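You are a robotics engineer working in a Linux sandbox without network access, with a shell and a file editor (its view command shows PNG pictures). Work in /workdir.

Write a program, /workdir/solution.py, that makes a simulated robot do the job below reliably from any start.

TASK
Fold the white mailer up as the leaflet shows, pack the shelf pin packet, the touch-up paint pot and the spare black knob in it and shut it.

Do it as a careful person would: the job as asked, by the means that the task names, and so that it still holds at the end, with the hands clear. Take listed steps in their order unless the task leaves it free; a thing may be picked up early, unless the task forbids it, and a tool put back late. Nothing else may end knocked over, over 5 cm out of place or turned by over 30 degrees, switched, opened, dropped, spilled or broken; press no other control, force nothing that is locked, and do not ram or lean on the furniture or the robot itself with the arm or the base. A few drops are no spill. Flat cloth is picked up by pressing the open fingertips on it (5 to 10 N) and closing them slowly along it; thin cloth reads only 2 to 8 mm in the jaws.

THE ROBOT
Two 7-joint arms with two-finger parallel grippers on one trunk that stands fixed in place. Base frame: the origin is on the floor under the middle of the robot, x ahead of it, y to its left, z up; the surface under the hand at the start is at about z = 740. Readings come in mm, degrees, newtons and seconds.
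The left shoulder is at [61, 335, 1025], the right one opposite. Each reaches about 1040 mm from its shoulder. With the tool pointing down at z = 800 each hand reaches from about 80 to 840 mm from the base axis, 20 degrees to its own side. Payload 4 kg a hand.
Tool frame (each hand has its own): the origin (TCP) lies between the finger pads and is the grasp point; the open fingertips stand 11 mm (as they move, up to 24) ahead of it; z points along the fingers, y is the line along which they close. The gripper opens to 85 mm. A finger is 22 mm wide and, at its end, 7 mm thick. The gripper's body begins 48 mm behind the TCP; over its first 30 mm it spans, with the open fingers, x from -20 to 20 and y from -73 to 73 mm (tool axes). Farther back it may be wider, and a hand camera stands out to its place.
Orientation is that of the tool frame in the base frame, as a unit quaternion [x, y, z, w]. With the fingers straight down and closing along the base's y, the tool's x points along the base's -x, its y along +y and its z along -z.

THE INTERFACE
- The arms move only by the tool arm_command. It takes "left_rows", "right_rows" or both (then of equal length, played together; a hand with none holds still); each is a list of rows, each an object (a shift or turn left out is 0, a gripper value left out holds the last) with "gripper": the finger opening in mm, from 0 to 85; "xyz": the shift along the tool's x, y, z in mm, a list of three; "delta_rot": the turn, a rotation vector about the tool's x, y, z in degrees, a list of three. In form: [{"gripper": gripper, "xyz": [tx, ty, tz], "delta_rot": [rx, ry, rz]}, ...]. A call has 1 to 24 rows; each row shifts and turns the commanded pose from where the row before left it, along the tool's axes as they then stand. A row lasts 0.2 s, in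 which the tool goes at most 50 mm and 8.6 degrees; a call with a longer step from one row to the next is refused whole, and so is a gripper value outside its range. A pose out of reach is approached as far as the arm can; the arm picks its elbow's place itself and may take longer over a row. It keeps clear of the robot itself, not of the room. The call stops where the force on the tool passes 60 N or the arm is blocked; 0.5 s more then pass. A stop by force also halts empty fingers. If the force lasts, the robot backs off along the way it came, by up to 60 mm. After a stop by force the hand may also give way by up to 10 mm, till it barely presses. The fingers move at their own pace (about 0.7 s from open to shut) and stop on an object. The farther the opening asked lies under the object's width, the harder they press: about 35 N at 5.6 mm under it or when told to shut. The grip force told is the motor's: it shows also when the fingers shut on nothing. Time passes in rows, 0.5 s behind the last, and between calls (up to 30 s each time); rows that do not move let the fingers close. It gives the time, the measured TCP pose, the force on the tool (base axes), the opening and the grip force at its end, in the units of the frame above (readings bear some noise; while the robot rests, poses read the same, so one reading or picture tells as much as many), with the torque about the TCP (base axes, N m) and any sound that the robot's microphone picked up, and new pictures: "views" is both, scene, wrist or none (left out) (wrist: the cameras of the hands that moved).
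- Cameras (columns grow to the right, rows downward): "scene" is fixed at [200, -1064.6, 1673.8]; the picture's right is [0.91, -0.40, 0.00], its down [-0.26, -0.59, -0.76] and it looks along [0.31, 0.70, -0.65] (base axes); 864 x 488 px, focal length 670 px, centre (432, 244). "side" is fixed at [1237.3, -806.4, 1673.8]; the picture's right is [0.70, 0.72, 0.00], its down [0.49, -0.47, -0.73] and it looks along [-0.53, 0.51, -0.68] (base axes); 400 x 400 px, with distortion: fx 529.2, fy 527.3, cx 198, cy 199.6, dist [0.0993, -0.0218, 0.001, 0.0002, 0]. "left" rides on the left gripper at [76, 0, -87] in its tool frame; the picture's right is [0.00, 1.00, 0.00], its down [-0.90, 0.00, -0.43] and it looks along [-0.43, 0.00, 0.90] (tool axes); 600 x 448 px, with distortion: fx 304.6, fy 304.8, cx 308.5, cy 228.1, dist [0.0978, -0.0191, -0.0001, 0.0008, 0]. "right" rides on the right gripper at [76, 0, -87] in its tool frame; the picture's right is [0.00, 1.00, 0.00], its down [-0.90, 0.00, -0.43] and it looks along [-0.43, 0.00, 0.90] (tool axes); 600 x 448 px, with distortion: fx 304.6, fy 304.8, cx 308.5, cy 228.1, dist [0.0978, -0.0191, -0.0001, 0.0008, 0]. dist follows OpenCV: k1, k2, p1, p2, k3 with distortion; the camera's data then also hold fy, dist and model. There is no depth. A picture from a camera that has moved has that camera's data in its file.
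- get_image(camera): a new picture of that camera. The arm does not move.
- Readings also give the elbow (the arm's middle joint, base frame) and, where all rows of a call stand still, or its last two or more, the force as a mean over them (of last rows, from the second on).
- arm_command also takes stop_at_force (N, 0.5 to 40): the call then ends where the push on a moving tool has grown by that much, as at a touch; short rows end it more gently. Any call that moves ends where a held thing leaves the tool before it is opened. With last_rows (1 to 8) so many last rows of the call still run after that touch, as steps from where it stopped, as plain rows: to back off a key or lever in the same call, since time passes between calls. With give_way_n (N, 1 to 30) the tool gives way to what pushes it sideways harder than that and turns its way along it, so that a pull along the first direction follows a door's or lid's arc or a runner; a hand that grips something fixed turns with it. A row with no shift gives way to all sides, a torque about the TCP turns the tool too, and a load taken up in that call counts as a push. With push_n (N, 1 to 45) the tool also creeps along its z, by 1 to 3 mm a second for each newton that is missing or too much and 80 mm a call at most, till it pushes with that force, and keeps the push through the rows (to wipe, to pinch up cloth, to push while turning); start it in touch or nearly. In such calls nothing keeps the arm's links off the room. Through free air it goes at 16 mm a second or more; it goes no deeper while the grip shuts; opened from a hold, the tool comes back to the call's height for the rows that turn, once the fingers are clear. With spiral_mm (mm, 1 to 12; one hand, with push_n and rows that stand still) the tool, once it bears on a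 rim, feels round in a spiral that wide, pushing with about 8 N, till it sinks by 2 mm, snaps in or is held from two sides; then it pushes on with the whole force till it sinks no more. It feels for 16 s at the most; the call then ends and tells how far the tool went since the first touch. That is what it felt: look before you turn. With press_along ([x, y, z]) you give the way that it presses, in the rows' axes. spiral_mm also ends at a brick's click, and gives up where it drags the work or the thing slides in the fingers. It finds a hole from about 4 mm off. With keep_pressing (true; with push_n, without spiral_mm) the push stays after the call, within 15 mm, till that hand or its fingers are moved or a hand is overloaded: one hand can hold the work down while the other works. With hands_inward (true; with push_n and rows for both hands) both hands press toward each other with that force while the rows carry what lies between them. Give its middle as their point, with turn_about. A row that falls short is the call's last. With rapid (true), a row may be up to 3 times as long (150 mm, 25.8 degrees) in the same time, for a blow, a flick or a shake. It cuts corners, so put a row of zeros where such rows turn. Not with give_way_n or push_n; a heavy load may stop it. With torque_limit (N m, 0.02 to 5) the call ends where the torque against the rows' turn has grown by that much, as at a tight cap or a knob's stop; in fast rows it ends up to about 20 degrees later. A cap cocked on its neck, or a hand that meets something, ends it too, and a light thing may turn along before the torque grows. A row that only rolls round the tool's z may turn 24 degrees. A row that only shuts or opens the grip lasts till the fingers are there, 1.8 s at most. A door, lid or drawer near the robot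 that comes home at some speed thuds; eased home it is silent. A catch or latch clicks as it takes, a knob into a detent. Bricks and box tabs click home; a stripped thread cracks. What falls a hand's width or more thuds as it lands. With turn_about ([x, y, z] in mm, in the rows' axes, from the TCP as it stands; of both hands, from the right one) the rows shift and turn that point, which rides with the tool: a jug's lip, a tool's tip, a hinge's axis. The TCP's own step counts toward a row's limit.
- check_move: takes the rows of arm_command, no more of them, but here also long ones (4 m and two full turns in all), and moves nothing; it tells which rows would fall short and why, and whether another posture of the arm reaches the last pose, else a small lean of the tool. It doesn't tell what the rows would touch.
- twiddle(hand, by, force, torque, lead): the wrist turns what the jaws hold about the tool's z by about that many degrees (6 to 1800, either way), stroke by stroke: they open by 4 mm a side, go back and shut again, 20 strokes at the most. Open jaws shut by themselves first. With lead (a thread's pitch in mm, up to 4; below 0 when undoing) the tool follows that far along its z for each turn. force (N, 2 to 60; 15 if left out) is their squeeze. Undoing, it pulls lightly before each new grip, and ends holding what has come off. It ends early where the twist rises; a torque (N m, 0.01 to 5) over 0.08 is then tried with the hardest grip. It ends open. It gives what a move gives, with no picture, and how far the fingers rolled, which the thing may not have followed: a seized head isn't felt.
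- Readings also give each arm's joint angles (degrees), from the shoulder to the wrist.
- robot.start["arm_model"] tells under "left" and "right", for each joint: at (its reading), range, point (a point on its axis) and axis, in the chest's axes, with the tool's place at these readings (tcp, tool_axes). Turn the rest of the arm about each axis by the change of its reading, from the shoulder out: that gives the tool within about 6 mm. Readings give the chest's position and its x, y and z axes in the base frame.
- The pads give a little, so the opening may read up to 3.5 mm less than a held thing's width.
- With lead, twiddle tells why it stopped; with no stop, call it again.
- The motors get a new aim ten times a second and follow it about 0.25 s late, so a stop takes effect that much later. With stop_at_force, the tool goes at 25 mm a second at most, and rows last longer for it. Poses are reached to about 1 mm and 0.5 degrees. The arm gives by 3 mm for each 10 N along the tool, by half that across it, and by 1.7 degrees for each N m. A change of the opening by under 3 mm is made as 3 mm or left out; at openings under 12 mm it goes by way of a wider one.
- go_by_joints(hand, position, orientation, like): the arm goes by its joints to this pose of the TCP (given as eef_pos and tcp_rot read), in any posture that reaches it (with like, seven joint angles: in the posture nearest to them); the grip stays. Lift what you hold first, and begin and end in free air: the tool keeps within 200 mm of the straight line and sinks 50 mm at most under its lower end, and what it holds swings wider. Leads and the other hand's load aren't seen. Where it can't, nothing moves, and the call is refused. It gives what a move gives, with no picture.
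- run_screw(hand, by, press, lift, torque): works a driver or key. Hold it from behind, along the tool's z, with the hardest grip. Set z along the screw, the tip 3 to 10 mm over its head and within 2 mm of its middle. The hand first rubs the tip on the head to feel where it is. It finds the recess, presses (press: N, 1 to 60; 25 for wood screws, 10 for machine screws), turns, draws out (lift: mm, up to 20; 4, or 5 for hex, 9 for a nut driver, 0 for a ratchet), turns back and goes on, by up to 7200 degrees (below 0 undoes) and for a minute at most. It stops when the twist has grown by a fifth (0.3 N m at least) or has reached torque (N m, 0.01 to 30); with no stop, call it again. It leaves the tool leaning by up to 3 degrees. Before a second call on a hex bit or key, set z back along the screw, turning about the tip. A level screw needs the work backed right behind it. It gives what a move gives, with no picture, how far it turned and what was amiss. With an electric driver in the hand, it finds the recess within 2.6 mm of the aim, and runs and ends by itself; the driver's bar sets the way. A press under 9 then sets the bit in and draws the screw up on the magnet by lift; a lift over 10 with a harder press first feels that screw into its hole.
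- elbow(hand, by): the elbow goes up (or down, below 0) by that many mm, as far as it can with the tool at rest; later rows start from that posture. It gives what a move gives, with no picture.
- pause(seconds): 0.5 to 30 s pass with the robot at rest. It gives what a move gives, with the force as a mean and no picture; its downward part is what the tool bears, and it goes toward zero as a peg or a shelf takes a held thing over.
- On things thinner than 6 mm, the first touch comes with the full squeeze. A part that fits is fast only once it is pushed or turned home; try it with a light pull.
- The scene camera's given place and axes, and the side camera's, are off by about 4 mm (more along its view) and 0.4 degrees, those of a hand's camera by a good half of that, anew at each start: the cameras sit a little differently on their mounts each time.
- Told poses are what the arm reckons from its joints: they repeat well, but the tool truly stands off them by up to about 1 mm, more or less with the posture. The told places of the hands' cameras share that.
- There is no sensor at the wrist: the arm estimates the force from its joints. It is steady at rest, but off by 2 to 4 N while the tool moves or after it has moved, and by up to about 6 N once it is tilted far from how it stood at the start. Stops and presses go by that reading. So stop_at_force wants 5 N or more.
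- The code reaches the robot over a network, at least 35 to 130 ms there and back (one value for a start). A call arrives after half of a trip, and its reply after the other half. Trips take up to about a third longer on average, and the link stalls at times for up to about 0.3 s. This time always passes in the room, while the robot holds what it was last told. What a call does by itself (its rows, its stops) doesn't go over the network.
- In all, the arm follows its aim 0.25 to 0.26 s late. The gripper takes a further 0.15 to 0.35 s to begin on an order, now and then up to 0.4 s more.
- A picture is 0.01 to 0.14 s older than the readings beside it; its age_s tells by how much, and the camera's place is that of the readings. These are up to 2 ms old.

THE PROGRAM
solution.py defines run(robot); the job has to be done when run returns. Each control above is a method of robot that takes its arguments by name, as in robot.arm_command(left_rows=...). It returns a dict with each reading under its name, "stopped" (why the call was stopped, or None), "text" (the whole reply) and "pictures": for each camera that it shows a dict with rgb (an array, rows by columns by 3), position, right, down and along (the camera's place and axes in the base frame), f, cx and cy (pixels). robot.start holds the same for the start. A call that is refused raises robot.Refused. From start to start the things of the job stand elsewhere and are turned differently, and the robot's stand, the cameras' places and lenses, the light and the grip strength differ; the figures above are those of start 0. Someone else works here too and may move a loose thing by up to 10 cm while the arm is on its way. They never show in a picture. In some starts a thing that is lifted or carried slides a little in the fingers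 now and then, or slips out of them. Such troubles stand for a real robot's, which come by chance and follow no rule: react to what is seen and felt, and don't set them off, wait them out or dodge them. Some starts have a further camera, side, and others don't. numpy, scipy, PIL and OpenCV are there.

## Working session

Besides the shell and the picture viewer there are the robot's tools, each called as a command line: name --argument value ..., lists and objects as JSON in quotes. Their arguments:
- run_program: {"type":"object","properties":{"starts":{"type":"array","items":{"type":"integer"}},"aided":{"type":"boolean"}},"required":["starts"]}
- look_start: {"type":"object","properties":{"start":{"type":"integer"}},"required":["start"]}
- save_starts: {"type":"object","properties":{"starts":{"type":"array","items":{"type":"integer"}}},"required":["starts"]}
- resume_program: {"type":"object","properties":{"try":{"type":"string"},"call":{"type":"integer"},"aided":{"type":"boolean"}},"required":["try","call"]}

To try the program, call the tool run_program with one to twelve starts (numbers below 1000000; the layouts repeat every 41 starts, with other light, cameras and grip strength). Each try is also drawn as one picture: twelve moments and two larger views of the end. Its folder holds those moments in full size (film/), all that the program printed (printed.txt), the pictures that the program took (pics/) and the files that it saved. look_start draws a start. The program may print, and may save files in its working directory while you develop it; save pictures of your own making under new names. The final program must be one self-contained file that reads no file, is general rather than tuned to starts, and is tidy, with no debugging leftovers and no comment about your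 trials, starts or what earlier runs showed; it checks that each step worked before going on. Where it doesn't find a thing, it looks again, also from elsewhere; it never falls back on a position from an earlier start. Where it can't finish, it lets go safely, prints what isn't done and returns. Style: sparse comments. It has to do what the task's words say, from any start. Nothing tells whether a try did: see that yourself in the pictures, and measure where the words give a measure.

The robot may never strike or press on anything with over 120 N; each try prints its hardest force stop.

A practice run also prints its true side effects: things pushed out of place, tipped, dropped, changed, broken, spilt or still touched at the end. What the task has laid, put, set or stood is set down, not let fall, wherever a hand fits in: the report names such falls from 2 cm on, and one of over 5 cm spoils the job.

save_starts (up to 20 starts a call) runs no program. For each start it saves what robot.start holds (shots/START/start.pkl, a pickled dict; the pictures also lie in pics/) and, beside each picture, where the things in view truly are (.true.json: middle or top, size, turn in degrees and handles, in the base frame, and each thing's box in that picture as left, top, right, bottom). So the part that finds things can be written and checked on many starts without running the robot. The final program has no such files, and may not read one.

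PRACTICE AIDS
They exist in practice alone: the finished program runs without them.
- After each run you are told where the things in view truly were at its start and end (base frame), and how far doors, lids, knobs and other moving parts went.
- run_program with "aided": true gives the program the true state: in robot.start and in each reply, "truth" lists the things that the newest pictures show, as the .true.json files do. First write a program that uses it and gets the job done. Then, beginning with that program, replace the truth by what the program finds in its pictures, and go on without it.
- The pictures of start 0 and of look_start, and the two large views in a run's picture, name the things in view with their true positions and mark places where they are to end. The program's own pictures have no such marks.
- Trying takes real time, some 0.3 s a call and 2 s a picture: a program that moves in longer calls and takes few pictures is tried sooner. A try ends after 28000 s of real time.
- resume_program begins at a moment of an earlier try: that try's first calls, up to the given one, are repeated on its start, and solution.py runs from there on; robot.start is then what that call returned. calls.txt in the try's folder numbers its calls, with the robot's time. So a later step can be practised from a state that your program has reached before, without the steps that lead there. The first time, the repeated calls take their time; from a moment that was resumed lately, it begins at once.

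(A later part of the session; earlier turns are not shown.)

View /workdir/tmp/m.png

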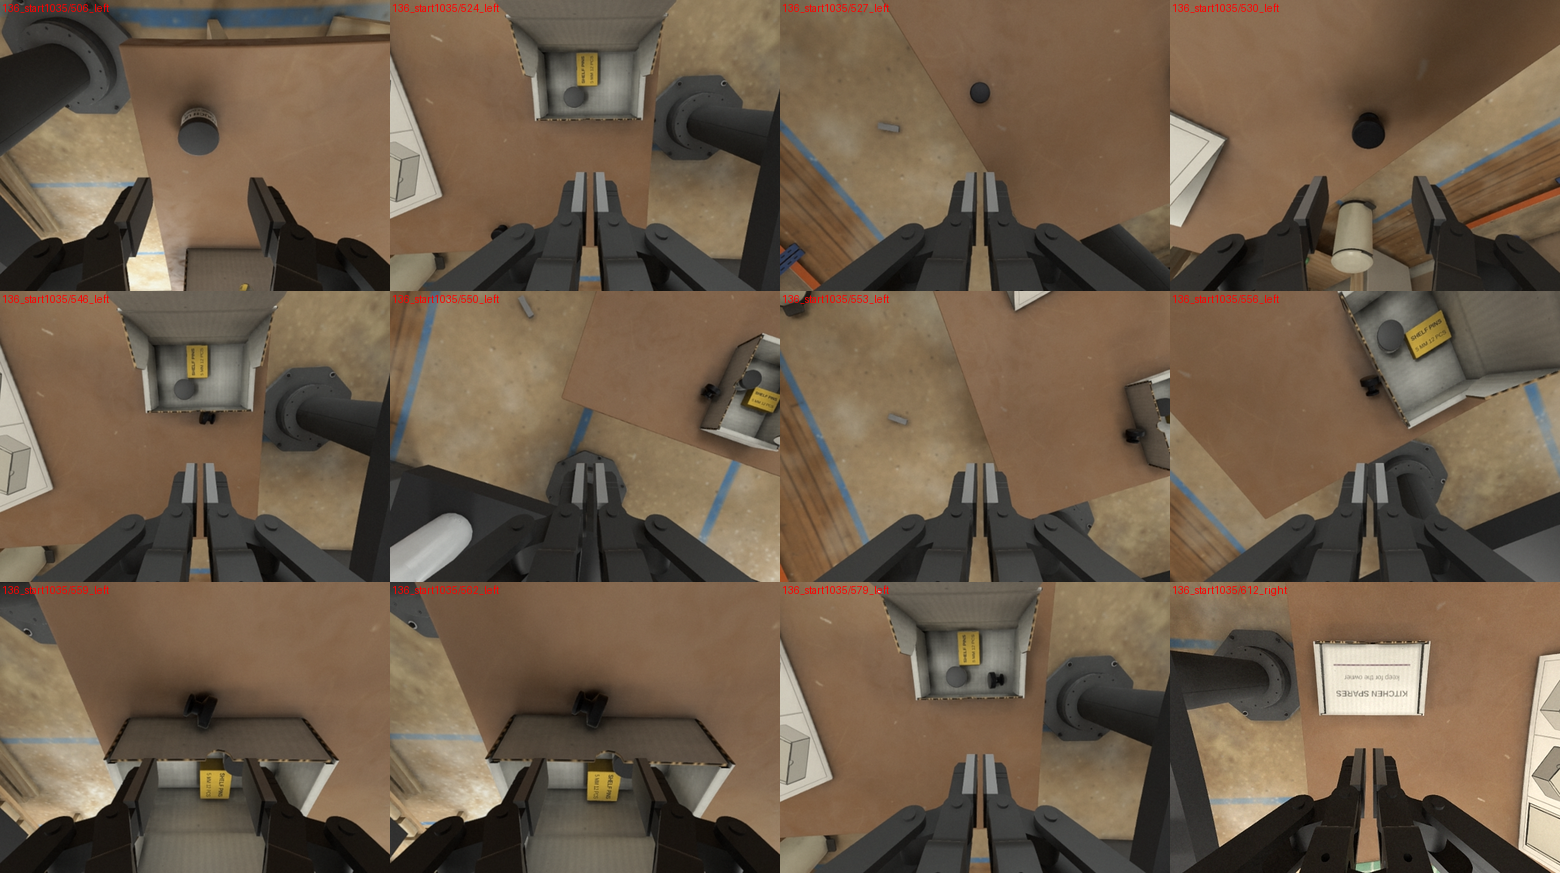

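run_program --starts '[1036,1037,1038,1039,1040,1041,1042,1043,1044,1045,1046,1047]'

```text
start 1036: the program ran to its end; ended at 1275 s after 507 calls; force stops 0; side effects: none; picture: runs/137_start1036/film.png
truly, at the start (base frame, mm): white mailer middle [497.0, -114.0, 741.0], turned -82.0 degrees; shelf pin packet middle [713.0, 190.0, 750.0], turned 58.0 degrees; white mailer inside top [501.0, -113.0, 743.0], turned -82.0 degrees; touch-up paint pot middle [641.0, 102.0, 755.0], turned -179.0 degrees; spare black knob middle [583.0, 137.0, 752.0], turned -2.0 degrees; white mailer right outer wall middle [513.0, -230.0, 741.0], turned to -0.0 degrees (shut 90.0, open 0.0); white mailer right wall top middle [517.0, -263.0, 741.0], turned to 0.0 degrees (shut 90.0, open 0.0); white mailer right back ear middle [596.0, -211.0, 741.0], turned to 0.0 degrees (shut 90.0, open 0.0); white mailer back wall middle [583.0, -102.0, 741.0], turned to -0.0 degrees (shut 90.0, open 0.0); white mailer right front ear middle [428.0, -234.0, 741.0], turned to -0.0 degrees (shut 90.0, open 0.0); white mailer front wall middle [412.0, -125.0, 741.0], turned to 0.0 degrees (shut 90.0, open 0.0); white mailer right inner wall middle [521.0, -295.0, 741.0], turned to 0.0 degrees (shut 90.0, open 0.0); white mailer right lid wing middle [680.0, -189.0, 741.0], turned to 0.0 degrees (shut 90.0, open 0.0); white mailer lid middle [666.0, -91.0, 741.0], turned to -0.0 degrees (shut 90.0, open 0.0); white mailer left outer wall middle [481.0, 3.0, 741.0], turned to -0.0 degrees (shut 90.0, open 0.0); white mailer left back ear middle [566.0, 7.0, 741.0], turned to 0.0 degrees (shut 90.0, open 0.0)
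truly, at the end (base frame, mm): white mailer middle [468.0, -77.0, 741.0], turned 180.0 degrees; shelf pin packet middle [462.0, -101.0, 753.0], turned -91.0 degrees; white mailer inside top [468.0, -81.0, 743.0], turned 180.0 degrees; touch-up paint pot middle [494.0, -56.0, 758.0], turned 77.0 degrees; spare black knob middle [440.0, -58.0, 755.0], turned -2.0 degrees; green cloth middle [526.0, -549.0, 741.0], its own corners [[365.0, -739.0, 741.0], [670.0, -737.0, 741.0], [676.0, -372.0, 741.0], [372.0, -374.0, 741.0]], 100% lying open; stain bottle middle [543.0, -797.0, 773.0], turned -90.0 degrees; roller sleeve middle [625.0, -797.0, 778.0], turned 90.0 degrees; filler tub middle [455.0, -797.0, 761.0], turned -90.0 degrees
truly, parts that move: white mailer right outer wall turns from 90 (shut) to 0 (open) degrees: -0 at the start, -0.5 to 90.5 on the way, 89.5 at the end; white mailer right wall top turns from 90 (shut) to 0 (open) degrees: 0 at the start, -0.1 to 99.3 on the way, 90.6 at the end; white mailer right back ear turns from 90 (shut) to 0 (open) degrees: 0 at the start, -44.1 to 157.6 on the way, 89.5 at the end; white mailer back wall turns from 90 (shut) to 0 (open) degrees: -0 at the start, -0.1 to 152 on the way, 91 at the end; white mailer right front ear turns from 90 (shut) to 0 (open) degrees: -0 at the start, -43.2 to 159.2 on the way, 89.5 at the end; white mailer front wall turns from 90 (shut) to 0 (open) degrees: 0 at the start, 0 to 150.5 on the way, 89.4 at the end; white mailer right inner wall turns from 90 (shut) to 0 (open) degrees: 0 at the start, 0 to 109.7 on the way, 88.7 at the end; white mailer right lid wing turns from 90 (shut) to 0 (open) degrees: 0 at the start, -15 to 162.5 on the way, 95.9 at the end
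While trying to pack the paint pot: the paint pot is not between the fingers
The mailer is folded, packed and shut.

start 1037: the program ran to its end; ended at 1360 s after 538 calls; force stops 0; side effects: none; picture: runs/137_start1037/film.png
truly, at the start (base frame, mm): white mailer middle [473.0, -111.0, 741.0], turned -79.0 degrees; shelf pin packet middle [476.0, 164.0, 750.0], turned 8.0 degrees; white mailer inside top [477.0, -110.0, 743.0], turned -79.0 degrees; touch-up paint pot middle [380.0, 191.0, 755.0], turned -66.0 degrees; spare black knob middle [709.0, 188.0, 752.0], turned -57.0 degrees; white mailer front wall middle [389.0, -127.0, 741.0], turned to 0.0 degrees (shut 90.0, open 0.0); white mailer right front ear middle [410.0, -234.0, 741.0], turned to -0.0 degrees (shut 90.0, open 0.0); white mailer right outer wall middle [495.0, -227.0, 741.0], turned to -0.0 degrees (shut 90.0, open 0.0); white mailer right wall top middle [501.0, -259.0, 741.0], turned to 0.0 degrees (shut 90.0, open 0.0); white mailer back wall middle [558.0, -95.0, 741.0], turned to -0.0 degrees (shut 90.0, open 0.0); white mailer left inner wall middle [439.0, 69.0, 741.0], turned to 0.0 degrees (shut 90.0, open 0.0); white mailer left front ear middle [369.0, -18.0, 741.0], turned to -0.0 degrees (shut 90.0, open 0.0); white mailer right back ear middle [576.0, -203.0, 741.0], turned to 0.0 degrees (shut 90.0, open 0.0); white mailer right inner wall middle [507.0, -291.0, 741.0], turned to 0.0 degrees (shut 90.0, open 0.0); white mailer left outer wall middle [451.0, 5.0, 741.0], turned to -0.0 degrees (shut 90.0, open 0.0); white mailer left wall top middle [445.0, 37.0, 741.0], turned to 0.0 degrees (shut 90.0, open 0.0)
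truly, at the end (base frame, mm): white mailer middle [474.0, -137.0, 741.0], turned -180.0 degrees; shelf pin packet middle [472.0, -161.0, 753.0], turned 90.0 degrees; white mailer inside top [474.0, -141.0, 743.0], turned -180.0 degrees; touch-up paint pot middle [501.0, -115.0, 758.0], turned -64.0 degrees; spare black knob middle [794.0, 220.0, 752.0], turned -60.0 degrees; green cloth middle [526.0, -549.0, 741.0], its own corners [[365.0, -739.0, 741.0], [670.0, -738.0, 741.0], [676.0, -373.0, 741.0], [371.0, -374.0, 741.0]], 100% lying open; white mailer tuck flap middle [474.0, -194.0, 936.0], turned to 0.1 degrees (shut 90.0, open 0.0); white mailer lid middle [474.0, -194.0, 855.0], turned to 0.2 degrees (shut 90.0, open 0.0); white mailer left lid wing middle [551.0, -172.0, 856.0], turned to 91.7 degrees (shut 90.0, open 0.0); stain bottle middle [543.0, -797.0, 773.0], turned -90.0 degrees; roller sleeve middle [625.0, -797.0, 778.0], turned 90.0 degrees; filler tub middle [455.0, -797.0, 761.0], turned -90.0 degrees; white mailer right lid wing middle [399.0, -172.0, 856.0], turned to 95.2 degrees (shut 90.0, open 0.0)
truly, parts that move: white mailer front wall turns from 90 (shut) to 0 (open) degrees: 0 at the start, 0 to 150.8 on the way, 90 at the end; white mailer right front ear turns from 90 (shut) to 0 (open) degrees: -0 at the start, -44.5 to 157.9 on the way, 89.5 at the end; white mailer right outer wall turns from 90 (shut) to 0 (open) degrees: -0 at the start, -0.3 to 90.5 on the way, 89.5 at the end; white mailer right wall top turns from 90 (shut) to 0 (open) degrees: 0 at the start, 0 to 99.3 on the way, 91.1 at the end; white mailer back wall turns from 90 (shut) to 0 (open) degrees: -0 at the start, -0 to 152.8 on the way, 89.9 at the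 end; white mailer left inner wall turns from 90 (shut) to 0 (open) degrees: 0 at the start, 0 to 109.4 on the way, 87.8 at the end; white mailer left front ear turns from 90 (shut) to 0 (open) degrees: -0 at the start, -44.5 to 158.7 on the way, 89.5 at the end; white mailer right back ear turns from 90 (shut) to 0 (open) degrees: 0 at the start, -47.2 to 158.8 on the way, 89.5 at the end
While trying to pack the paint pot: stopped in row 9 (left hand): the held thing left the tool; the commanded pose is now the measured one
While trying to pack the black knob: the black knob is not between the fingers
While trying to pack the black knob: out of reach of the left hand
While trying to pack the black knob: out of reach of the left hand
While trying to pack the black knob: out of reach of the left hand
While trying to pack the black knob: out of reach of the left hand
Stopped: five tries to pack the black knob did not hold. Not done: pack the black knob, shut the lid

start 1038: the program ran to its end; ended at 1213 s after 486 calls; force stops 0; side effects: none; picture: runs/137_start1038/film.png
truly, at the start (base frame, mm): white mailer middle [539.0, -255.0, 742.0], turned -150.0 degrees; shelf pin packet middle [444.0, -66.0, 750.0], turned -128.0 degrees; white mailer inside top [541.0, -259.0, 743.0], turned -150.0 degrees; touch-up paint pot middle [678.0, 30.0, 755.0], turned 23.0 degrees; spare black knob middle [499.0, 14.0, 752.0], turned 158.0 degrees; white mailer right back ear middle [486.0, -383.0, 742.0], turned to -0.0 degrees (shut 90.0, open 0.0); white mailer right lid wing middle [539.0, -453.0, 742.0], turned to -0.0 degrees (shut 90.0, open 0.0); white mailer back wall middle [582.0, -330.0, 742.0], turned to 0.1 degrees (shut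 90.0, open 0.0); white mailer lid middle [624.0, -403.0, 742.0], turned to 0.3 degrees (shut 90.0, open 0.0); white mailer right outer wall middle [437.0, -314.0, 742.0], turned to -0.0 degrees (shut 90.0, open 0.0); white mailer right wall top middle [408.0, -330.0, 742.0], turned to 0.0 degrees (shut 90.0, open 0.0); white mailer right inner wall middle [380.0, -346.0, 742.0], turned to 0.0 degrees (shut 90.0, open 0.0); white mailer tuck flap middle [664.0, -473.0, 743.0], turned to 0.0 degrees (shut 90.0, open 0.0); white mailer left lid wing middle [710.0, -355.0, 742.0], turned to -0.0 degrees (shut 90.0, open 0.0); white mailer left back ear middle [677.0, -274.0, 742.0], turned to -0.0 degrees (shut 90.0, open 0.0); white mailer right front ear middle [402.0, -237.0, 742.0], turned to -0.0 degrees (shut 90.0, open 0.0)
truly, at the end (base frame, mm): white mailer middle [474.0, -77.0, 741.0], turned 180.0 degrees; shelf pin packet middle [470.0, -104.0, 753.0], turned -90.0 degrees; white mailer inside top [474.0, -81.0, 743.0], turned 180.0 degrees; touch-up paint pot middle [499.0, -58.0, 761.0], turned -1.0 degrees; spare black knob middle [449.0, -59.0, 755.0], turned 157.0 degrees; green cloth middle [526.0, -700.0, 741.0], its own corners [[365.0, -889.0, 741.0], [670.0, -887.0, 741.0], [674.0, -523.0, 741.0], [374.0, -525.0, 741.0]], 100% lying open
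truly, parts that move: white mailer right back ear turns from 90 (shut) to 0 (open) degrees: -0 at the start, -47.1 to 160 on the way, 89.5 at the end; white mailer right lid wing turns from 90 (shut) to 0 (open) degrees: -0 at the start, -15.5 to 165.3 on the way, 97.5 at the end; white mailer back wall turns from 90 (shut) to 0 (open) degrees: 0.1 at the start, -0.1 to 152.8 on the way, 90.9 at the end; white mailer lid turns from 90 (shut) to 0 (open) degrees: 0.3 at the start, -4.1 to 91.5 on the way, 91.5 at the end; white mailer right outer wall turns from 90 (shut) to 0 (open) degrees: -0 at the start, -0.3 to 90.5 on the way, 89.5 at the end; white mailer right wall top turns from 90 (shut) to 0 (open) degrees: 0 at the start, -0.1 to 99.1 on the way, 91 at the end; white mailer right inner wall turns from 90 (shut) to 0 (open) degrees: 0 at the start, 0 to 108.9 on the way, 88.3 at the end; white mailer tuck flap turns from 90 (shut) to 0 (open) degrees: 0 at the start, -2.1 to 102.9 on the way, 88 at the end
While trying to pack the paint pot: stopped in row 17 (left hand): the held thing left the tool; the commanded pose is now the measured one
The mailer is folded, packed and shut.

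start 1039: the program ran to its end; ended at 1175 s after 461 calls; force stops 0; side effects: none; picture: runs/137_start1039/film.png
truly, at the start (base frame, mm): white mailer middle [483.0, -175.0, 741.0], turned -66.0 degrees; shelf pin packet middle [672.0, 40.0, 750.0], turned 98.0 degrees; white mailer inside top [486.0, -173.0, 743.0], turned -66.0 degrees; touch-up paint pot middle [540.0, 87.0, 755.0], turned -138.0 degrees; spare black knob middle [471.0, 123.0, 752.0], turned -49.0 degrees; white mailer right outer wall middle [531.0, -283.0, 741.0], turned to -0.0 degrees (shut 90.0, open 0.0); white mailer back wall middle [562.0, -140.0, 741.0], turned to -0.0 degrees (shut 90.0, open 0.0); white mailer front wall middle [404.0, -209.0, 741.0], turned to 0.0 degrees (shut 90.0, open 0.0); white mailer right back ear middle [605.0, -241.0, 741.0], turned to 0.0 degrees (shut 90.0, open 0.0); white mailer right wall top middle [544.0, -313.0, 741.0], turned to 0.0 degrees (shut 90.0, open 0.0); white mailer right front ear middle [450.0, -309.0, 741.0], turned to -0.0 degrees (shut 90.0, open 0.0); white mailer right inner wall middle [557.0, -342.0, 741.0], turned to 0.0 degrees (shut 90.0, open 0.0); white mailer left outer wall middle [435.0, -67.0, 741.0], turned to -0.0 degrees (shut 90.0, open 0.0); white mailer left back ear middle [516.0, -40.0, 741.0], turned to 0.0 degrees (shut 90.0, open 0.0); white mailer left front ear middle [361.0, -108.0, 741.0], turned to -0.0 degrees (shut 90.0, open 0.0); white mailer lid middle [639.0, -106.0, 741.0], turned to -0.0 degrees (shut 90.0, open 0.0)
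truly, at the end (base frame, mm): white mailer middle [469.0, -76.0, 741.0], turned 180.0 degrees; shelf pin packet middle [469.0, -98.0, 753.0], turned -1.0 degrees; white mailer inside top [469.0, -80.0, 743.0], turned 180.0 degrees; touch-up paint pot middle [495.0, -58.0, 758.0], turned -138.0 degrees; spare black knob middle [442.0, -56.0, 755.0], turned -49.0 degrees; green cloth middle [526.0, -599.0, 741.0], its own corners [[365.0, -789.0, 741.0], [670.0, -787.0, 741.0], [676.0, -422.0, 741.0], [372.0, -424.0, 741.0]], 100% lying open
truly, parts that move: white mailer right outer wall turns from 90 (shut) to 0 (open) degrees: -0 at the start, -1.6 to 90.5 on the way, 89.5 at the end; white mailer back wall turns from 90 (shut) to 0 (open) degrees: -0 at the start, -0.1 to 151.3 on the way, 91 at the end; white mailer front wall turns from 90 (shut) to 0 (open) degrees: 0 at the start, 0 to 151.1 on the way, 89.4 at the end; white mailer right back ear turns from 90 (shut) to 0 (open) degrees: 0 at the start, -41.5 to 159.4 on the way, 89.5 at the end; white mailer right wall top turns from 90 (shut) to 0 (open) degrees: 0 at the start, 0 to 99.1 on the way, 92.2 at the end; white mailer right front ear turns from 90 (shut) to 0 (open) degrees: -0 at the start, -45.5 to 153.6 on the way, 89.5 at the end; white mailer right inner wall turns from 90 (shut) to 0 (open) degrees: 0 at the start, 0 to 109.5 on the way, 87.1 at the end; white mailer left outer wall turns from 90 (shut) to 0 (open) degrees: -0 at the start, -0.1 to 90.5 on the way, 89.5 at the end
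The mailer is folded, packed and shut.

start 1040: the program ran to its end; ended at 1275 s after 497 calls; force stops 0; side effects: none; picture: runs/137_start1040/film.png
truly, at the start (base frame, mm): white mailer middle [604.0, -167.0, 741.0], turned -22.0 degrees; shelf pin packet middle [481.0, 112.0, 750.0], turned 40.0 degrees; white mailer inside top [605.0, -163.0, 743.0], turned -22.0 degrees; touch-up paint pot middle [747.0, 147.0, 755.0], turned 157.0 degrees; spare black knob middle [582.0, 145.0, 752.0], turned 88.0 degrees; white mailer left front ear middle [470.0, -203.0, 741.0], turned to -0.0 degrees (shut 90.0, open 0.0); white mailer front wall middle [571.0, -246.0, 741.0], turned to 0.0 degrees (shut 90.0, open 0.0); white mailer left lid wing middle [578.0, 29.0, 741.0], turned to 0.0 degrees (shut 90.0, open 0.0); white mailer left outer wall middle [495.0, -122.0, 741.0], turned to -0.0 degrees (shut 90.0, open 0.0); white mailer left wall top middle [464.0, -109.0, 741.0], turned to -0.0 degrees (shut 90.0, open 0.0); white mailer left inner wall middle [434.0, -97.0, 741.0], turned to -0.0 degrees (shut 90.0, open 0.0); white mailer tuck flap middle [699.0, 65.0, 741.0], turned to -0.0 degrees (shut 90.0, open 0.0); white mailer right front ear middle [673.0, -287.0, 741.0], turned to -0.0 degrees (shut 90.0, open 0.0); white mailer left back ear middle [534.0, -47.0, 741.0], turned to 0.0 degrees (shut 90.0, open 0.0); white mailer back wall middle [636.0, -87.0, 741.0], turned to -0.0 degrees (shut 90.0, open 0.0); white mailer right outer wall middle [713.0, -212.0, 741.0], turned to -0.0 degrees (shut 90.0, open 0.0)
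truly, at the end (base frame, mm): white mailer middle [554.0, -1.0, 741.0], turned -180.0 degrees; shelf pin packet middle [548.0, -28.0, 753.0], turned -1.0 degrees; white mailer inside top [554.0, -5.0, 743.0], turned -180.0 degrees; touch-up paint pot middle [578.0, 18.0, 758.0], turned 7.0 degrees; spare black knob middle [525.0, 20.0, 755.0], turned 87.0 degrees; green cloth middle [626.0, -599.0, 741.0], its own corners [[465.0, -789.0, 741.0], [770.0, -787.0, 741.0], [777.0, -422.0, 741.0], [472.0, -423.0, 741.0]], 100% lying open
truly, parts that move: white mailer left front ear turns from 90 (shut) to 0 (open) degrees: -0 at the start, -42.8 to 161.4 on the way, 89.5 at the end; white mailer front wall turns from 90 (shut) to 0 (open) degrees: 0 at the start, 0 to 150.4 on the way, 89.4 at the end; white mailer left lid wing turns from 90 (shut) to 0 (open) degrees: 0 at the start, -15.7 to 163.7 on the way, 96.4 at the end; white mailer left outer wall turns from 90 (shut) to 0 (open) degrees: -0 at the start, -0 to 90.6 on the way, 89.5 at the end; white mailer left wall top turns from 90 (shut) to 0 (open) degrees: -0 at the start, -0.1 to 97.7 on the way, 89.4 at the end; white mailer left inner wall turns from 90 (shut) to 0 (open) degrees: -0 at the start, -0 to 109.6 on the way, 89.9 at the end; white mailer tuck flap turns from 90 (shut) to 0 (open) degrees: -0 at the start, -0.2 to 117.8 on the way, 88.1 at the end; white mailer right front ear turns from 90 (shut) to 0 (open) degrees: -0 at the start, -42.8 to 163.1 on the way, 89.5 at the end
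While trying to pack the shelf pin packet: the shelf pin packet is not between the fingers
The mailer is folded, packed and shut.

start 1041: the program ran to its end; ended at 1233 s after 479 calls; force stops 0; side effects: none; picture: runs/137_start1041/film.png
truly, at the start (base frame, mm): white mailer middle [492.0, -115.0, 741.0], turned -99.0 degrees; shelf pin packet middle [487.0, 152.0, 750.0], turned 124.0 degrees; white mailer inside top [496.0, -116.0, 743.0], turned -99.0 degrees; touch-up paint pot middle [735.0, 50.0, 755.0], turned -33.0 degrees; spare black knob middle [630.0, 142.0, 752.0], turned 153.0 degrees; white mailer left inner wall middle [520.0, 66.0, 741.0], turned to 0.0 degrees (shut 90.0, open 0.0); white mailer left wall top middle [515.0, 34.0, 741.0], turned to 0.0 degrees (shut 90.0, open 0.0); white mailer left front ear middle [425.0, 6.0, 741.0], turned to -0.0 degrees (shut 90.0, open 0.0); white mailer front wall middle [408.0, -102.0, 741.0], turned to 0.0 degrees (shut 90.0, open 0.0); white mailer right front ear middle [392.0, -211.0, 741.0], turned to -0.0 degrees (shut 90.0, open 0.0); white mailer left outer wall middle [510.0, 2.0, 741.0], turned to -0.0 degrees (shut 90.0, open 0.0); white mailer right outer wall middle [475.0, -232.0, 741.0], turned to -0.0 degrees (shut 90.0, open 0.0); white mailer right wall top middle [470.0, -264.0, 741.0], turned to 0.0 degrees (shut 90.0, open 0.0); white mailer back wall middle [578.0, -128.0, 741.0], turned to -0.0 degrees (shut 90.0, open 0.0); white mailer right inner wall middle [465.0, -296.0, 741.0], turned to 0.0 degrees (shut 90.0, open 0.0); white mailer right back ear middle [560.0, -236.0, 741.0], turned to 0.0 degrees (shut 90.0, open 0.0)
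truly, at the end (base frame, mm): white mailer middle [507.0, -56.0, 741.0], turned -180.0 degrees; shelf pin packet middle [504.0, -82.0, 753.0], turned 90.0 degrees; white mailer inside top [507.0, -60.0, 743.0], turned -180.0 degrees; touch-up paint pot middle [532.0, -37.0, 758.0], turned -49.0 degrees; spare black knob middle [478.0, -37.0, 755.0], turned 153.0 degrees; green cloth middle [576.0, -599.0, 741.0], its own corners [[415.0, -789.0, 741.0], [720.0, -787.0, 741.0], [727.0, -422.0, 741.0], [421.0, -424.0, 741.0]], 100% lying open
truly, parts that move: white mailer left inner wall turns from 90 (shut) to 0 (open) degrees: 0 at the start, -0.1 to 109.2 on the way, 88.7 at the end; white mailer left wall top turns from 90 (shut) to 0 (open) degrees: 0 at the start, 0 to 92.1 on the way, 90.6 at the end; white mailer left front ear turns from 90 (shut) to 0 (open) degrees: -0 at the start, -41.2 to 153.7 on the way, 89.5 at the end; white mailer front wall turns from 90 (shut) to 0 (open) degrees: 0 at the start, 0 to 150 on the way, 89.5 at the end; white mailer right front ear turns from 90 (shut) to 0 (open) degrees: -0 at the start, -41.2 to 155 on the way, 89.5 at the end; white mailer left outer wall turns from 90 (shut) to 0 (open) degrees: -0 at the start, -0 to 90.5 on the way, 89.5 at the end; white mailer right outer wall turns from 90 (shut) to 0 (open) degrees: -0 at the start, -1.7 to 90.5 on the way, 89.5 at the end; white mailer right wall top turns from 90 (shut) to 0 (open) degrees: 0 at the start, 0 to 99.3 on the way, 91.3 at the end
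The mailer is folded, packed and shut.

start 1042: the program ran to its end; ended at 1203 s after 486 calls; force stops 0; side effects: none; picture: runs/137_start1042/film.png
truly, at the start (base frame, mm): white mailer middle [612.0, -30.0, 741.0], turned -180.0 degrees; shelf pin packet middle [455.0, 154.0, 750.0], turned -17.0 degrees; white mailer inside top [612.0, -34.0, 743.0], turned -180.0 degrees; touch-up paint pot middle [424.0, 92.0, 755.0], turned 14.0 degrees; spare black knob middle [631.0, 155.0, 752.0], turned -131.0 degrees; white mailer right lid wing middle [514.0, -202.0, 741.0], turned to 0.0 degrees (shut 90.0, open 0.0); white mailer right back ear middle [502.0, -116.0, 741.0], turned to 0.0 degrees (shut 90.0, open 0.0); white mailer lid middle [613.0, -201.0, 741.0], turned to -0.0 degrees (shut 90.0, open 0.0); white mailer back wall middle [612.0, -117.0, 741.0], turned to -0.0 degrees (shut 90.0, open 0.0); white mailer right outer wall middle [494.0, -31.0, 741.0], turned to -0.0 degrees (shut 90.0, open 0.0); white mailer tuck flap middle [613.0, -282.0, 741.0], turned to -0.0 degrees (shut 90.0, open 0.0); white mailer right wall top middle [461.0, -31.0, 741.0], turned to 0.0 degrees (shut 90.0, open 0.0); white mailer right inner wall middle [429.0, -31.0, 741.0], turned to 0.0 degrees (shut 90.0, open 0.0); white mailer left lid wing middle [711.0, -201.0, 741.0], turned to 0.0 degrees (shut 90.0, open 0.0); white mailer left back ear middle [722.0, -115.0, 741.0], turned to 0.0 degrees (shut 90.0, open 0.0); white mailer right front ear middle [502.0, 54.0, 741.0], turned to -0.0 degrees (shut 90.0, open 0.0)
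truly, at the end (base frame, mm): white mailer middle [509.0, -50.0, 741.0], turned 180.0 degrees; shelf pin packet middle [508.0, -72.0, 753.0], turned 89.0 degrees; white mailer inside top [509.0, -54.0, 743.0], turned 180.0 degrees; touch-up paint pot middle [534.0, -31.0, 758.0], turned 13.0 degrees; spare black knob middle [478.0, -31.0, 755.0], turned -132.0 degrees; green cloth middle [576.0, -599.0, 741.0], its own corners [[415.0, -789.0, 741.0], [720.0, -787.0, 741.0], [727.0, -422.0, 741.0], [421.0, -424.0, 741.0]], 100% lying open
truly, parts that move: white mailer right lid wing turns from 90 (shut) to 0 (open) degrees: 0 at the start, -15.5 to 162.2 on the way, 95.5 at the end; white mailer right back ear turns from 90 (shut) to 0 (open) degrees: 0 at the start, -48.6 to 162.7 on the way, 89.5 at the end; white mailer lid turns from 90 (shut) to 0 (open) degrees: -0 at the start, -5 to 91.5 on the way, 91.5 at the end; white mailer back wall turns from 90 (shut) to 0 (open) degrees: -0 at the start, -0 to 153.2 on the way, 90.9 at the end; white mailer right outer wall turns from 90 (shut) to 0 (open) degrees: -0 at the start, -0.3 to 90.5 on the way, 89.5 at the end; white mailer tuck flap turns from 90 (shut) to 0 (open) degrees: -0 at the start, -0.4 to 114.8 on the way, 88 at the end; white mailer right wall top turns from 90 (shut) to 0 (open) degrees: 0 at the start, 0 to 99.1 on the way, 90 at the end; white mailer right inner wall turns from 90 (shut) to 0 (open) degrees: 0 at the start, 0 to 109.4 on the way, 89.3 at the end
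While trying to pack the shelf pin packet: the shelf pin packet is not between the fingers
The mailer is folded, packed and shut.

start 1043: the program ran to its end; ended at 1233 s after 486 calls; force stops 0; side effects: none; picture: runs/137_start1043/film.png
truly, at the start (base frame, mm): white mailer middle [561.0, -133.0, 741.0], turned -61.0 degrees; shelf pin packet middle [654.0, 114.0, 750.0], turned -67.0 degrees; white mailer inside top [564.0, -131.0, 743.0], turned -61.0 degrees; touch-up paint pot middle [441.0, 112.0, 755.0], turned 32.0 degrees; spare black knob middle [588.0, 77.0, 752.0], turned 115.0 degrees; white mailer right front ear middle [541.0, -270.0, 741.0], turned to -0.0 degrees (shut 90.0, open 0.0); white mailer front wall middle [486.0, -175.0, 741.0], turned to 0.0 degrees (shut 90.0, open 0.0); white mailer right outer wall middle [619.0, -236.0, 741.0], turned to -0.0 degrees (shut 90.0, open 0.0); white mailer right wall top middle [635.0, -265.0, 741.0], turned to 0.0 degrees (shut 90.0, open 0.0); white mailer left inner wall middle [471.0, 27.0, 741.0], turned to 0.0 degrees (shut 90.0, open 0.0); white mailer right inner wall middle [650.0, -293.0, 741.0], turned to 0.0 degrees (shut 90.0, open 0.0); white mailer left front ear middle [433.0, -79.0, 741.0], turned to -0.0 degrees (shut 90.0, open 0.0); white mailer left wall top middle [487.0, -1.0, 741.0], turned to 0.0 degrees (shut 90.0, open 0.0); white mailer left back ear middle [581.0, 4.0, 741.0], turned to 0.0 degrees (shut 90.0, open 0.0); white mailer left lid wing middle [662.0, 37.0, 741.0], turned to 0.0 degrees (shut 90.0, open 0.0); white mailer right back ear middle [688.0, -187.0, 741.0], turned to 0.0 degrees (shut 90.0, open 0.0)
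truly, at the end (base frame, mm): white mailer middle [506.0, -54.0, 741.0], turned 180.0 degrees; shelf pin packet middle [507.0, -79.0, 753.0], turned -179.0 degrees; white mailer inside top [506.0, -58.0, 743.0], turned 180.0 degrees; touch-up paint pot middle [532.0, -36.0, 758.0], turned 32.0 degrees; spare black knob middle [479.0, -36.0, 755.0], turned 116.0 degrees; green cloth middle [576.0, -649.0, 741.0], its own corners [[415.0, -839.0, 741.0], [720.0, -837.0, 741.0], [727.0, -472.0, 741.0], [422.0, -474.0, 741.0]], 100% lying open
truly, parts that move: white mailer right front ear turns from 90 (shut) to 0 (open) degrees: -0 at the start, -5.7 to 161.7 on the way, 89.5 at the end; white mailer front wall turns from 90 (shut) to 0 (open) degrees: 0 at the start, 0 to 137.6 on the way, 89.4 at the end; white mailer right outer wall turns from 90 (shut) to 0 (open) degrees: -0 at the start, -0.4 to 90.5 on the way, 89.5 at the end; white mailer right wall top turns from 90 (shut) to 0 (open) degrees: 0 at the start, 0 to 99.1 on the way, 91.3 at the end; white mailer left inner wall turns from 90 (shut) to 0 (open) degrees: 0 at the start, -0.1 to 110.8 on the way, 89.6 at the end; white mailer right inner wall turns from 90 (shut) to 0 (open) degrees: 0 at the start, 0 to 108.3 on the way, 88 at the end; white mailer left front ear turns from 90 (shut) to 0 (open) degrees: -0 at the start, -5.7 to 161.7 on the way, 89.5 at the end; white mailer left wall top turns from 90 (shut) to 0 (open) degrees: 0 at the start, 0 to 98.2 on the way, 89.7 at the end
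The mailer is folded, packed and shut.

start 1044: the program ran to its end; ended at 1160 s after 449 calls; force stops 0; side effects: none; picture: runs/137_start1044/film.png
truly, at the start (base frame, mm): white mailer middle [569.0, -239.0, 742.0], turned -166.0 degrees; shelf pin packet middle [701.0, 44.0, 750.0], turned -133.0 degrees; white mailer inside top [570.0, -243.0, 743.0], turned -166.0 degrees; touch-up paint pot middle [486.0, 65.0, 755.0], turned -81.0 degrees; spare black knob middle [503.0, 11.0, 752.0], turned -100.0 degrees; white mailer back wall middle [590.0, -323.0, 742.0], turned to 0.3 degrees (shut 90.0, open 0.0); white mailer right back ear middle [483.0, -348.0, 742.0], turned to -0.0 degrees (shut 90.0, open 0.0); white mailer right outer wall middle [454.0, -268.0, 742.0], turned to -0.0 degrees (shut 90.0, open 0.0); white mailer lid middle [611.0, -404.0, 743.0], turned to 0.4 degrees (shut 90.0, open 0.0); white mailer right lid wing middle [515.0, -430.0, 743.0], turned to 0.0 degrees (shut 90.0, open 0.0); white mailer right wall top middle [422.0, -276.0, 742.0], turned to 0.0 degrees (shut 90.0, open 0.0); white mailer right inner wall middle [391.0, -284.0, 742.0], turned to 0.0 degrees (shut 90.0, open 0.0); white mailer left back ear middle [696.0, -294.0, 742.0], turned to -0.0 degrees (shut 90.0, open 0.0); white mailer front wall middle [547.0, -156.0, 742.0], turned to -0.0 degrees (shut 90.0, open 0.0); white mailer right front ear middle [441.0, -184.0, 742.0], turned to -0.0 degrees (shut 90.0, open 0.0); white mailer left lid wing middle [706.0, -381.0, 743.0], turned to -0.0 degrees (shut 90.0, open 0.0)
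truly, at the end (base frame, mm): white mailer middle [505.0, -56.0, 741.0], turned -180.0 degrees; shelf pin packet middle [500.0, -85.0, 753.0], turned 90.0 degrees; white mailer inside top [505.0, -60.0, 743.0], turned -180.0 degrees; touch-up paint pot middle [529.0, -38.0, 758.0], turned -81.0 degrees; spare black knob middle [476.0, -39.0, 755.0], turned -100.0 degrees; green cloth middle [576.0, -649.0, 741.0], its own corners [[415.0, -839.0, 741.0], [720.0, -837.0, 741.0], [727.0, -472.0, 741.0], [422.0, -473.0, 741.0]], 100% lying open
truly, parts that move: white mailer back wall turns from 90 (shut) to 0 (open) degrees: 0.3 at the start, -0.1 to 151.3 on the way, 90.9 at the end; white mailer right back ear turns from 90 (shut) to 0 (open) degrees: -0 at the start, -41.6 to 159.4 on the way, 89.5 at the end; white mailer right outer wall turns from 90 (shut) to 0 (open) degrees: -0 at the start, -1.4 to 90.5 on the way, 89.5 at the end; white mailer lid turns from 90 (shut) to 0 (open) degrees: 0.4 at the start, -3.5 to 91.5 on the way, 91.5 at the end; white mailer right lid wing turns from 90 (shut) to 0 (open) degrees: 0 at the start, -15.3 to 166.2 on the way, 98.4 at the end; white mailer right wall top turns from 90 (shut) to 0 (open) degrees: 0 at the start, -0.1 to 99.3 on the way, 91.1 at the end; white mailer right inner wall turns from 90 (shut) to 0 (open) degrees: 0 at the start, 0 to 109.3 on the way, 88.2 at the end; white mailer left back ear turns from 90 (shut) to 0 (open) degrees: -0 at the start, -21.3 to 157.7 on the way, 89.5 at the end
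The mailer is folded, packed and shut.

start 1045: the program ran to its end; ended at 1176 s after 472 calls; force stops 0; side effects: none; picture: runs/137_start1045/film.png
truly, at the start (base frame, mm): white mailer middle [535.0, -126.0, 742.0], turned 156.0 degrees; shelf pin packet middle [500.0, 121.0, 750.0], turned 91.0 degrees; white mailer inside top [533.0, -130.0, 743.0], turned 156.0 degrees; touch-up paint pot middle [619.0, 157.0, 755.0], turned 63.0 degrees; spare black knob middle [429.0, 75.0, 752.0], turned 26.0 degrees; white mailer back wall middle [500.0, -205.0, 742.0], turned to 0.3 degrees (shut 90.0, open 0.0); white mailer lid middle [466.0, -282.0, 742.0], turned to 0.4 degrees (shut 90.0, open 0.0); white mailer left back ear middle [601.0, -248.0, 742.0], turned to -0.0 degrees (shut 90.0, open 0.0); white mailer right back ear middle [400.0, -159.0, 742.0], turned to -0.0 degrees (shut 90.0, open 0.0); white mailer left lid wing middle [556.0, -322.0, 743.0], turned to 0.2 degrees (shut 90.0, open 0.0); white mailer right lid wing middle [375.0, -243.0, 742.0], turned to -0.0 degrees (shut 90.0, open 0.0); white mailer left outer wall middle [643.0, -173.0, 742.0], turned to -0.0 degrees (shut 90.0, open 0.0); white mailer right outer wall middle [427.0, -78.0, 742.0], turned to 0.0 degrees (shut 90.0, open 0.0); white mailer tuck flap middle [434.0, -356.0, 743.0], turned to 0.0 degrees (shut 90.0, open 0.0); white mailer left wall top middle [673.0, -187.0, 742.0], turned to 0.0 degrees (shut 90.0, open 0.0); white mailer front wall middle [569.0, -47.0, 742.0], turned to 0.0 degrees (shut 90.0, open 0.0)
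truly, at the end (base frame, mm): white mailer middle [510.0, -52.0, 741.0], turned 180.0 degrees; shelf pin packet middle [506.0, -79.0, 753.0], turned 90.0 degrees; white mailer inside top [510.0, -56.0, 743.0], turned 180.0 degrees; touch-up paint pot middle [534.0, -32.0, 758.0], turned 63.0 degrees; spare black knob middle [483.0, -34.0, 755.0], turned 26.0 degrees; green cloth middle [576.0, -549.0, 741.0], its own corners [[415.0, -739.0, 741.0], [720.0, -737.0, 741.0], [727.0, -372.0, 741.0], [421.0, -374.0, 741.0]], 100% lying open; filler tub middle [505.0, -797.0, 761.0], turned -90.0 degrees; stain bottle middle [593.0, -797.0, 773.0], turned -90.0 degrees; roller sleeve middle [675.0, -797.0, 778.0], turned 90.0 degrees
truly, parts that move: white mailer back wall turns from 90 (shut) to 0 (open) degrees: 0.3 at the start, -0.1 to 148.9 on the way, 91 at the end; white mailer lid turns from 90 (shut) to 0 (open) degrees: 0.4 at the start, -4.6 to 91.4 on the way, 91.4 at the end; white mailer left back ear turns from 90 (shut) to 0 (open) degrees: -0 at the start, -15.2 to 157.5 on the way, 89.5 at the end; white mailer right back ear turns from 90 (shut) to 0 (open) degrees: -0 at the start, -31.2 to 157.7 on the way, 89.5 at the end; white mailer left lid wing turns from 90 (shut) to 0 (open) degrees: 0.2 at the start, -15.8 to 157.7 on the way, 93.3 at the end; white mailer right lid wing turns from 90 (shut) to 0 (open) degrees: -0 at the start, -15.3 to 163.2 on the way, 96.3 at the end; white mailer left outer wall turns from 90 (shut) to 0 (open) degrees: -0 at the start, -0 to 90.6 on the way, 89.5 at the end; white mailer right outer wall turns from 90 (shut) to 0 (open) degrees: 0 at the start, -1.5 to 90.5 on the way, 89.5 at the end
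The mailer is folded, packed and shut.

start 1046: the program ran to its end; ended at 1213 s after 483 calls; force stops 0; side effects: none; picture: runs/137_start1046/film.png
truly, at the start (base frame, mm): white mailer middle [522.0, -139.0, 741.0], turned 66.0 degrees; shelf pin packet middle [572.0, 147.0, 750.0], turned 124.0 degrees; white mailer inside top [519.0, -137.0, 743.0], turned 66.0 degrees; touch-up paint pot middle [666.0, 126.0, 755.0], turned -174.0 degrees; spare black knob middle [473.0, 82.0, 752.0], turned -77.0 degrees; white mailer back wall middle [444.0, -104.0, 741.0], turned to -0.0 degrees (shut 90.0, open 0.0); white mailer left back ear middle [400.0, -205.0, 741.0], turned to 0.0 degrees (shut 90.0, open 0.0); white mailer lid middle [367.0, -69.0, 741.0], turned to -0.0 degrees (shut 90.0, open 0.0); white mailer left outer wall middle [474.0, -247.0, 741.0], turned to -0.0 degrees (shut 90.0, open 0.0); white mailer left lid wing middle [326.0, -159.0, 741.0], turned to 0.0 degrees (shut 90.0, open 0.0); white mailer left wall top middle [461.0, -277.0, 741.0], turned to 0.0 degrees (shut 90.0, open 0.0); white mailer right inner wall middle [597.0, 28.0, 741.0], turned to 0.0 degrees (shut 90.0, open 0.0); white mailer right lid wing middle [406.0, 21.0, 741.0], turned to 0.0 degrees (shut 90.0, open 0.0); white mailer right back ear middle [490.0, -4.0, 741.0], turned to 0.0 degrees (shut 90.0, open 0.0); white mailer left inner wall middle [447.0, -306.0, 741.0], turned to 0.0 degrees (shut 90.0, open 0.0); white mailer front wall middle [600.0, -174.0, 741.0], turned to 0.0 degrees (shut 90.0, open 0.0)
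truly, at the end (base frame, mm): white mailer middle [478.0, -77.0, 741.0], turned -180.0 degrees; shelf pin packet middle [480.0, -102.0, 753.0], turned 90.0 degrees; white mailer inside top [478.0, -81.0, 743.0], turned -180.0 degrees; touch-up paint pot middle [504.0, -57.0, 758.0], turned -24.0 degrees; spare black knob middle [451.0, -59.0, 755.0], turned -77.0 degrees; green cloth middle [526.0, -599.0, 741.0], its own corners [[365.0, -789.0, 741.0], [670.0, -788.0, 741.0], [676.0, -423.0, 741.0], [373.0, -424.0, 741.0]], 100% lying open
truly, parts that move: white mailer back wall turns from 90 (shut) to 0 (open) degrees: -0 at the start, -0.1 to 153 on the way, 91 at the end; white mailer left back ear turns from 90 (shut) to 0 (open) degrees: 0 at the start, -47.8 to 155.3 on the way, 89.5 at the end; white mailer lid turns from 90 (shut) to 0 (open) degrees: -0 at the start, -4.4 to 91.5 on the way, 91.4 at the end; white mailer left outer wall turns from 90 (shut) to 0 (open) degrees: -0 at the start, -0 to 90.7 on the way, 89.5 at the end; white mailer left lid wing turns from 90 (shut) to 0 (open) degrees: 0 at the start, -15.6 to 162.3 on the way, 95.9 at the end; white mailer left wall top turns from 90 (shut) to 0 (open) degrees: 0 at the start, 0 to 98.5 on the way, 90.4 at the end; white mailer right inner wall turns from 90 (shut) to 0 (open) degrees: 0 at the start, -0.1 to 109.8 on the way, 89.2 at the end; white mailer right lid wing turns from 90 (shut) to 0 (open) degrees: 0 at the start, -15.6 to 155.6 on the way, 91.7 at the end
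The mailer is folded, packed and shut.

start 1047: the program ran to its end; ended at 1181 s after 467 calls; force stops 0; side effects: none; picture: runs/137_start1047/film.png
truly, at the start (base frame, mm): white mailer middle [536.0, -253.0, 741.0], turned 42.0 degrees; shelf pin packet middle [567.0, 62.0, 750.0], turned 27.0 degrees; white mailer inside top [533.0, -250.0, 743.0], turned 42.0 degrees; touch-up paint pot middle [443.0, 77.0, 755.0], turned -66.0 degrees; spare black knob middle [685.0, -21.0, 752.0], turned 101.0 degrees; white mailer left front ear middle [510.0, -390.0, 741.0], turned to -0.0 degrees (shut 90.0, open 0.0); white mailer front wall middle [593.0, -318.0, 741.0], turned to 0.0 degrees (shut 90.0, open 0.0); white mailer left outer wall middle [447.0, -332.0, 741.0], turned to -0.0 degrees (shut 90.0, open 0.0); white mailer left wall top middle [423.0, -353.0, 741.0], turned to 0.0 degrees (shut 90.0, open 0.0); white mailer left inner wall middle [399.0, -375.0, 741.0], turned to 0.0 degrees (shut 90.0, open 0.0); white mailer left back ear middle [397.0, -263.0, 741.0], turned to 0.0 degrees (shut 90.0, open 0.0); white mailer back wall middle [479.0, -189.0, 741.0], turned to -0.0 degrees (shut 90.0, open 0.0); white mailer right front ear middle [674.0, -244.0, 741.0], turned to -0.0 degrees (shut 90.0, open 0.0); white mailer right outer wall middle [624.0, -175.0, 741.0], turned to -0.0 degrees (shut 90.0, open 0.0); white mailer right lid wing middle [496.0, -60.0, 741.0], turned to 0.0 degrees (shut 90.0, open 0.0); white mailer right wall top middle [649.0, -153.0, 741.0], turned to 0.0 degrees (shut 90.0, open 0.0)
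truly, at the end (base frame, mm): white mailer middle [460.0, -76.0, 741.0], turned 180.0 degrees; shelf pin packet middle [457.0, -104.0, 753.0], turned 0.0 degrees; white mailer inside top [460.0, -80.0, 743.0], turned 180.0 degrees; touch-up paint pot middle [485.0, -58.0, 758.0], turned -67.0 degrees; spare black knob middle [431.0, -58.0, 755.0], turned 101.0 degrees; green cloth middle [526.0, -649.0, 741.0], its own corners [[365.0, -839.0, 741.0], [670.0, -837.0, 741.0], [675.0, -472.0, 741.0], [373.0, -476.0, 741.0]], 100% lying open
truly, parts that move: white mailer left front ear turns from 90 (shut) to 0 (open) degrees: -0 at the start, -42 to 151.7 on the way, 89.5 at the end; white mailer front wall turns from 90 (shut) to 0 (open) degrees: 0 at the start, 0 to 150.2 on the way, 89.5 at the end; white mailer left outer wall turns from 90 (shut) to 0 (open) degrees: -0 at the start, -0 to 90.5 on the way, 89.6 at the end; white mailer left wall top turns from 90 (shut) to 0 (open) degrees: 0 at the start, 0 to 95.2 on the way, 94.7 at the end; white mailer left inner wall turns from 90 (shut) to 0 (open) degrees: 0 at the start, 0 to 109.9 on the way, 84.6 at the end; white mailer left back ear turns from 90 (shut) to 0 (open) degrees: 0 at the start, -49.9 to 162.3 on the way, 89.5 at the end; white mailer back wall turns from 90 (shut) to 0 (open) degrees: -0 at the start, -0 to 153.6 on the way, 90.9 at the end; white mailer right front ear turns from 90 (shut) to 0 (open) degrees: -0 at the start, -42 to 157.5 on the way, 89.5 at the end
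The mailer is folded, packed and shut.
```

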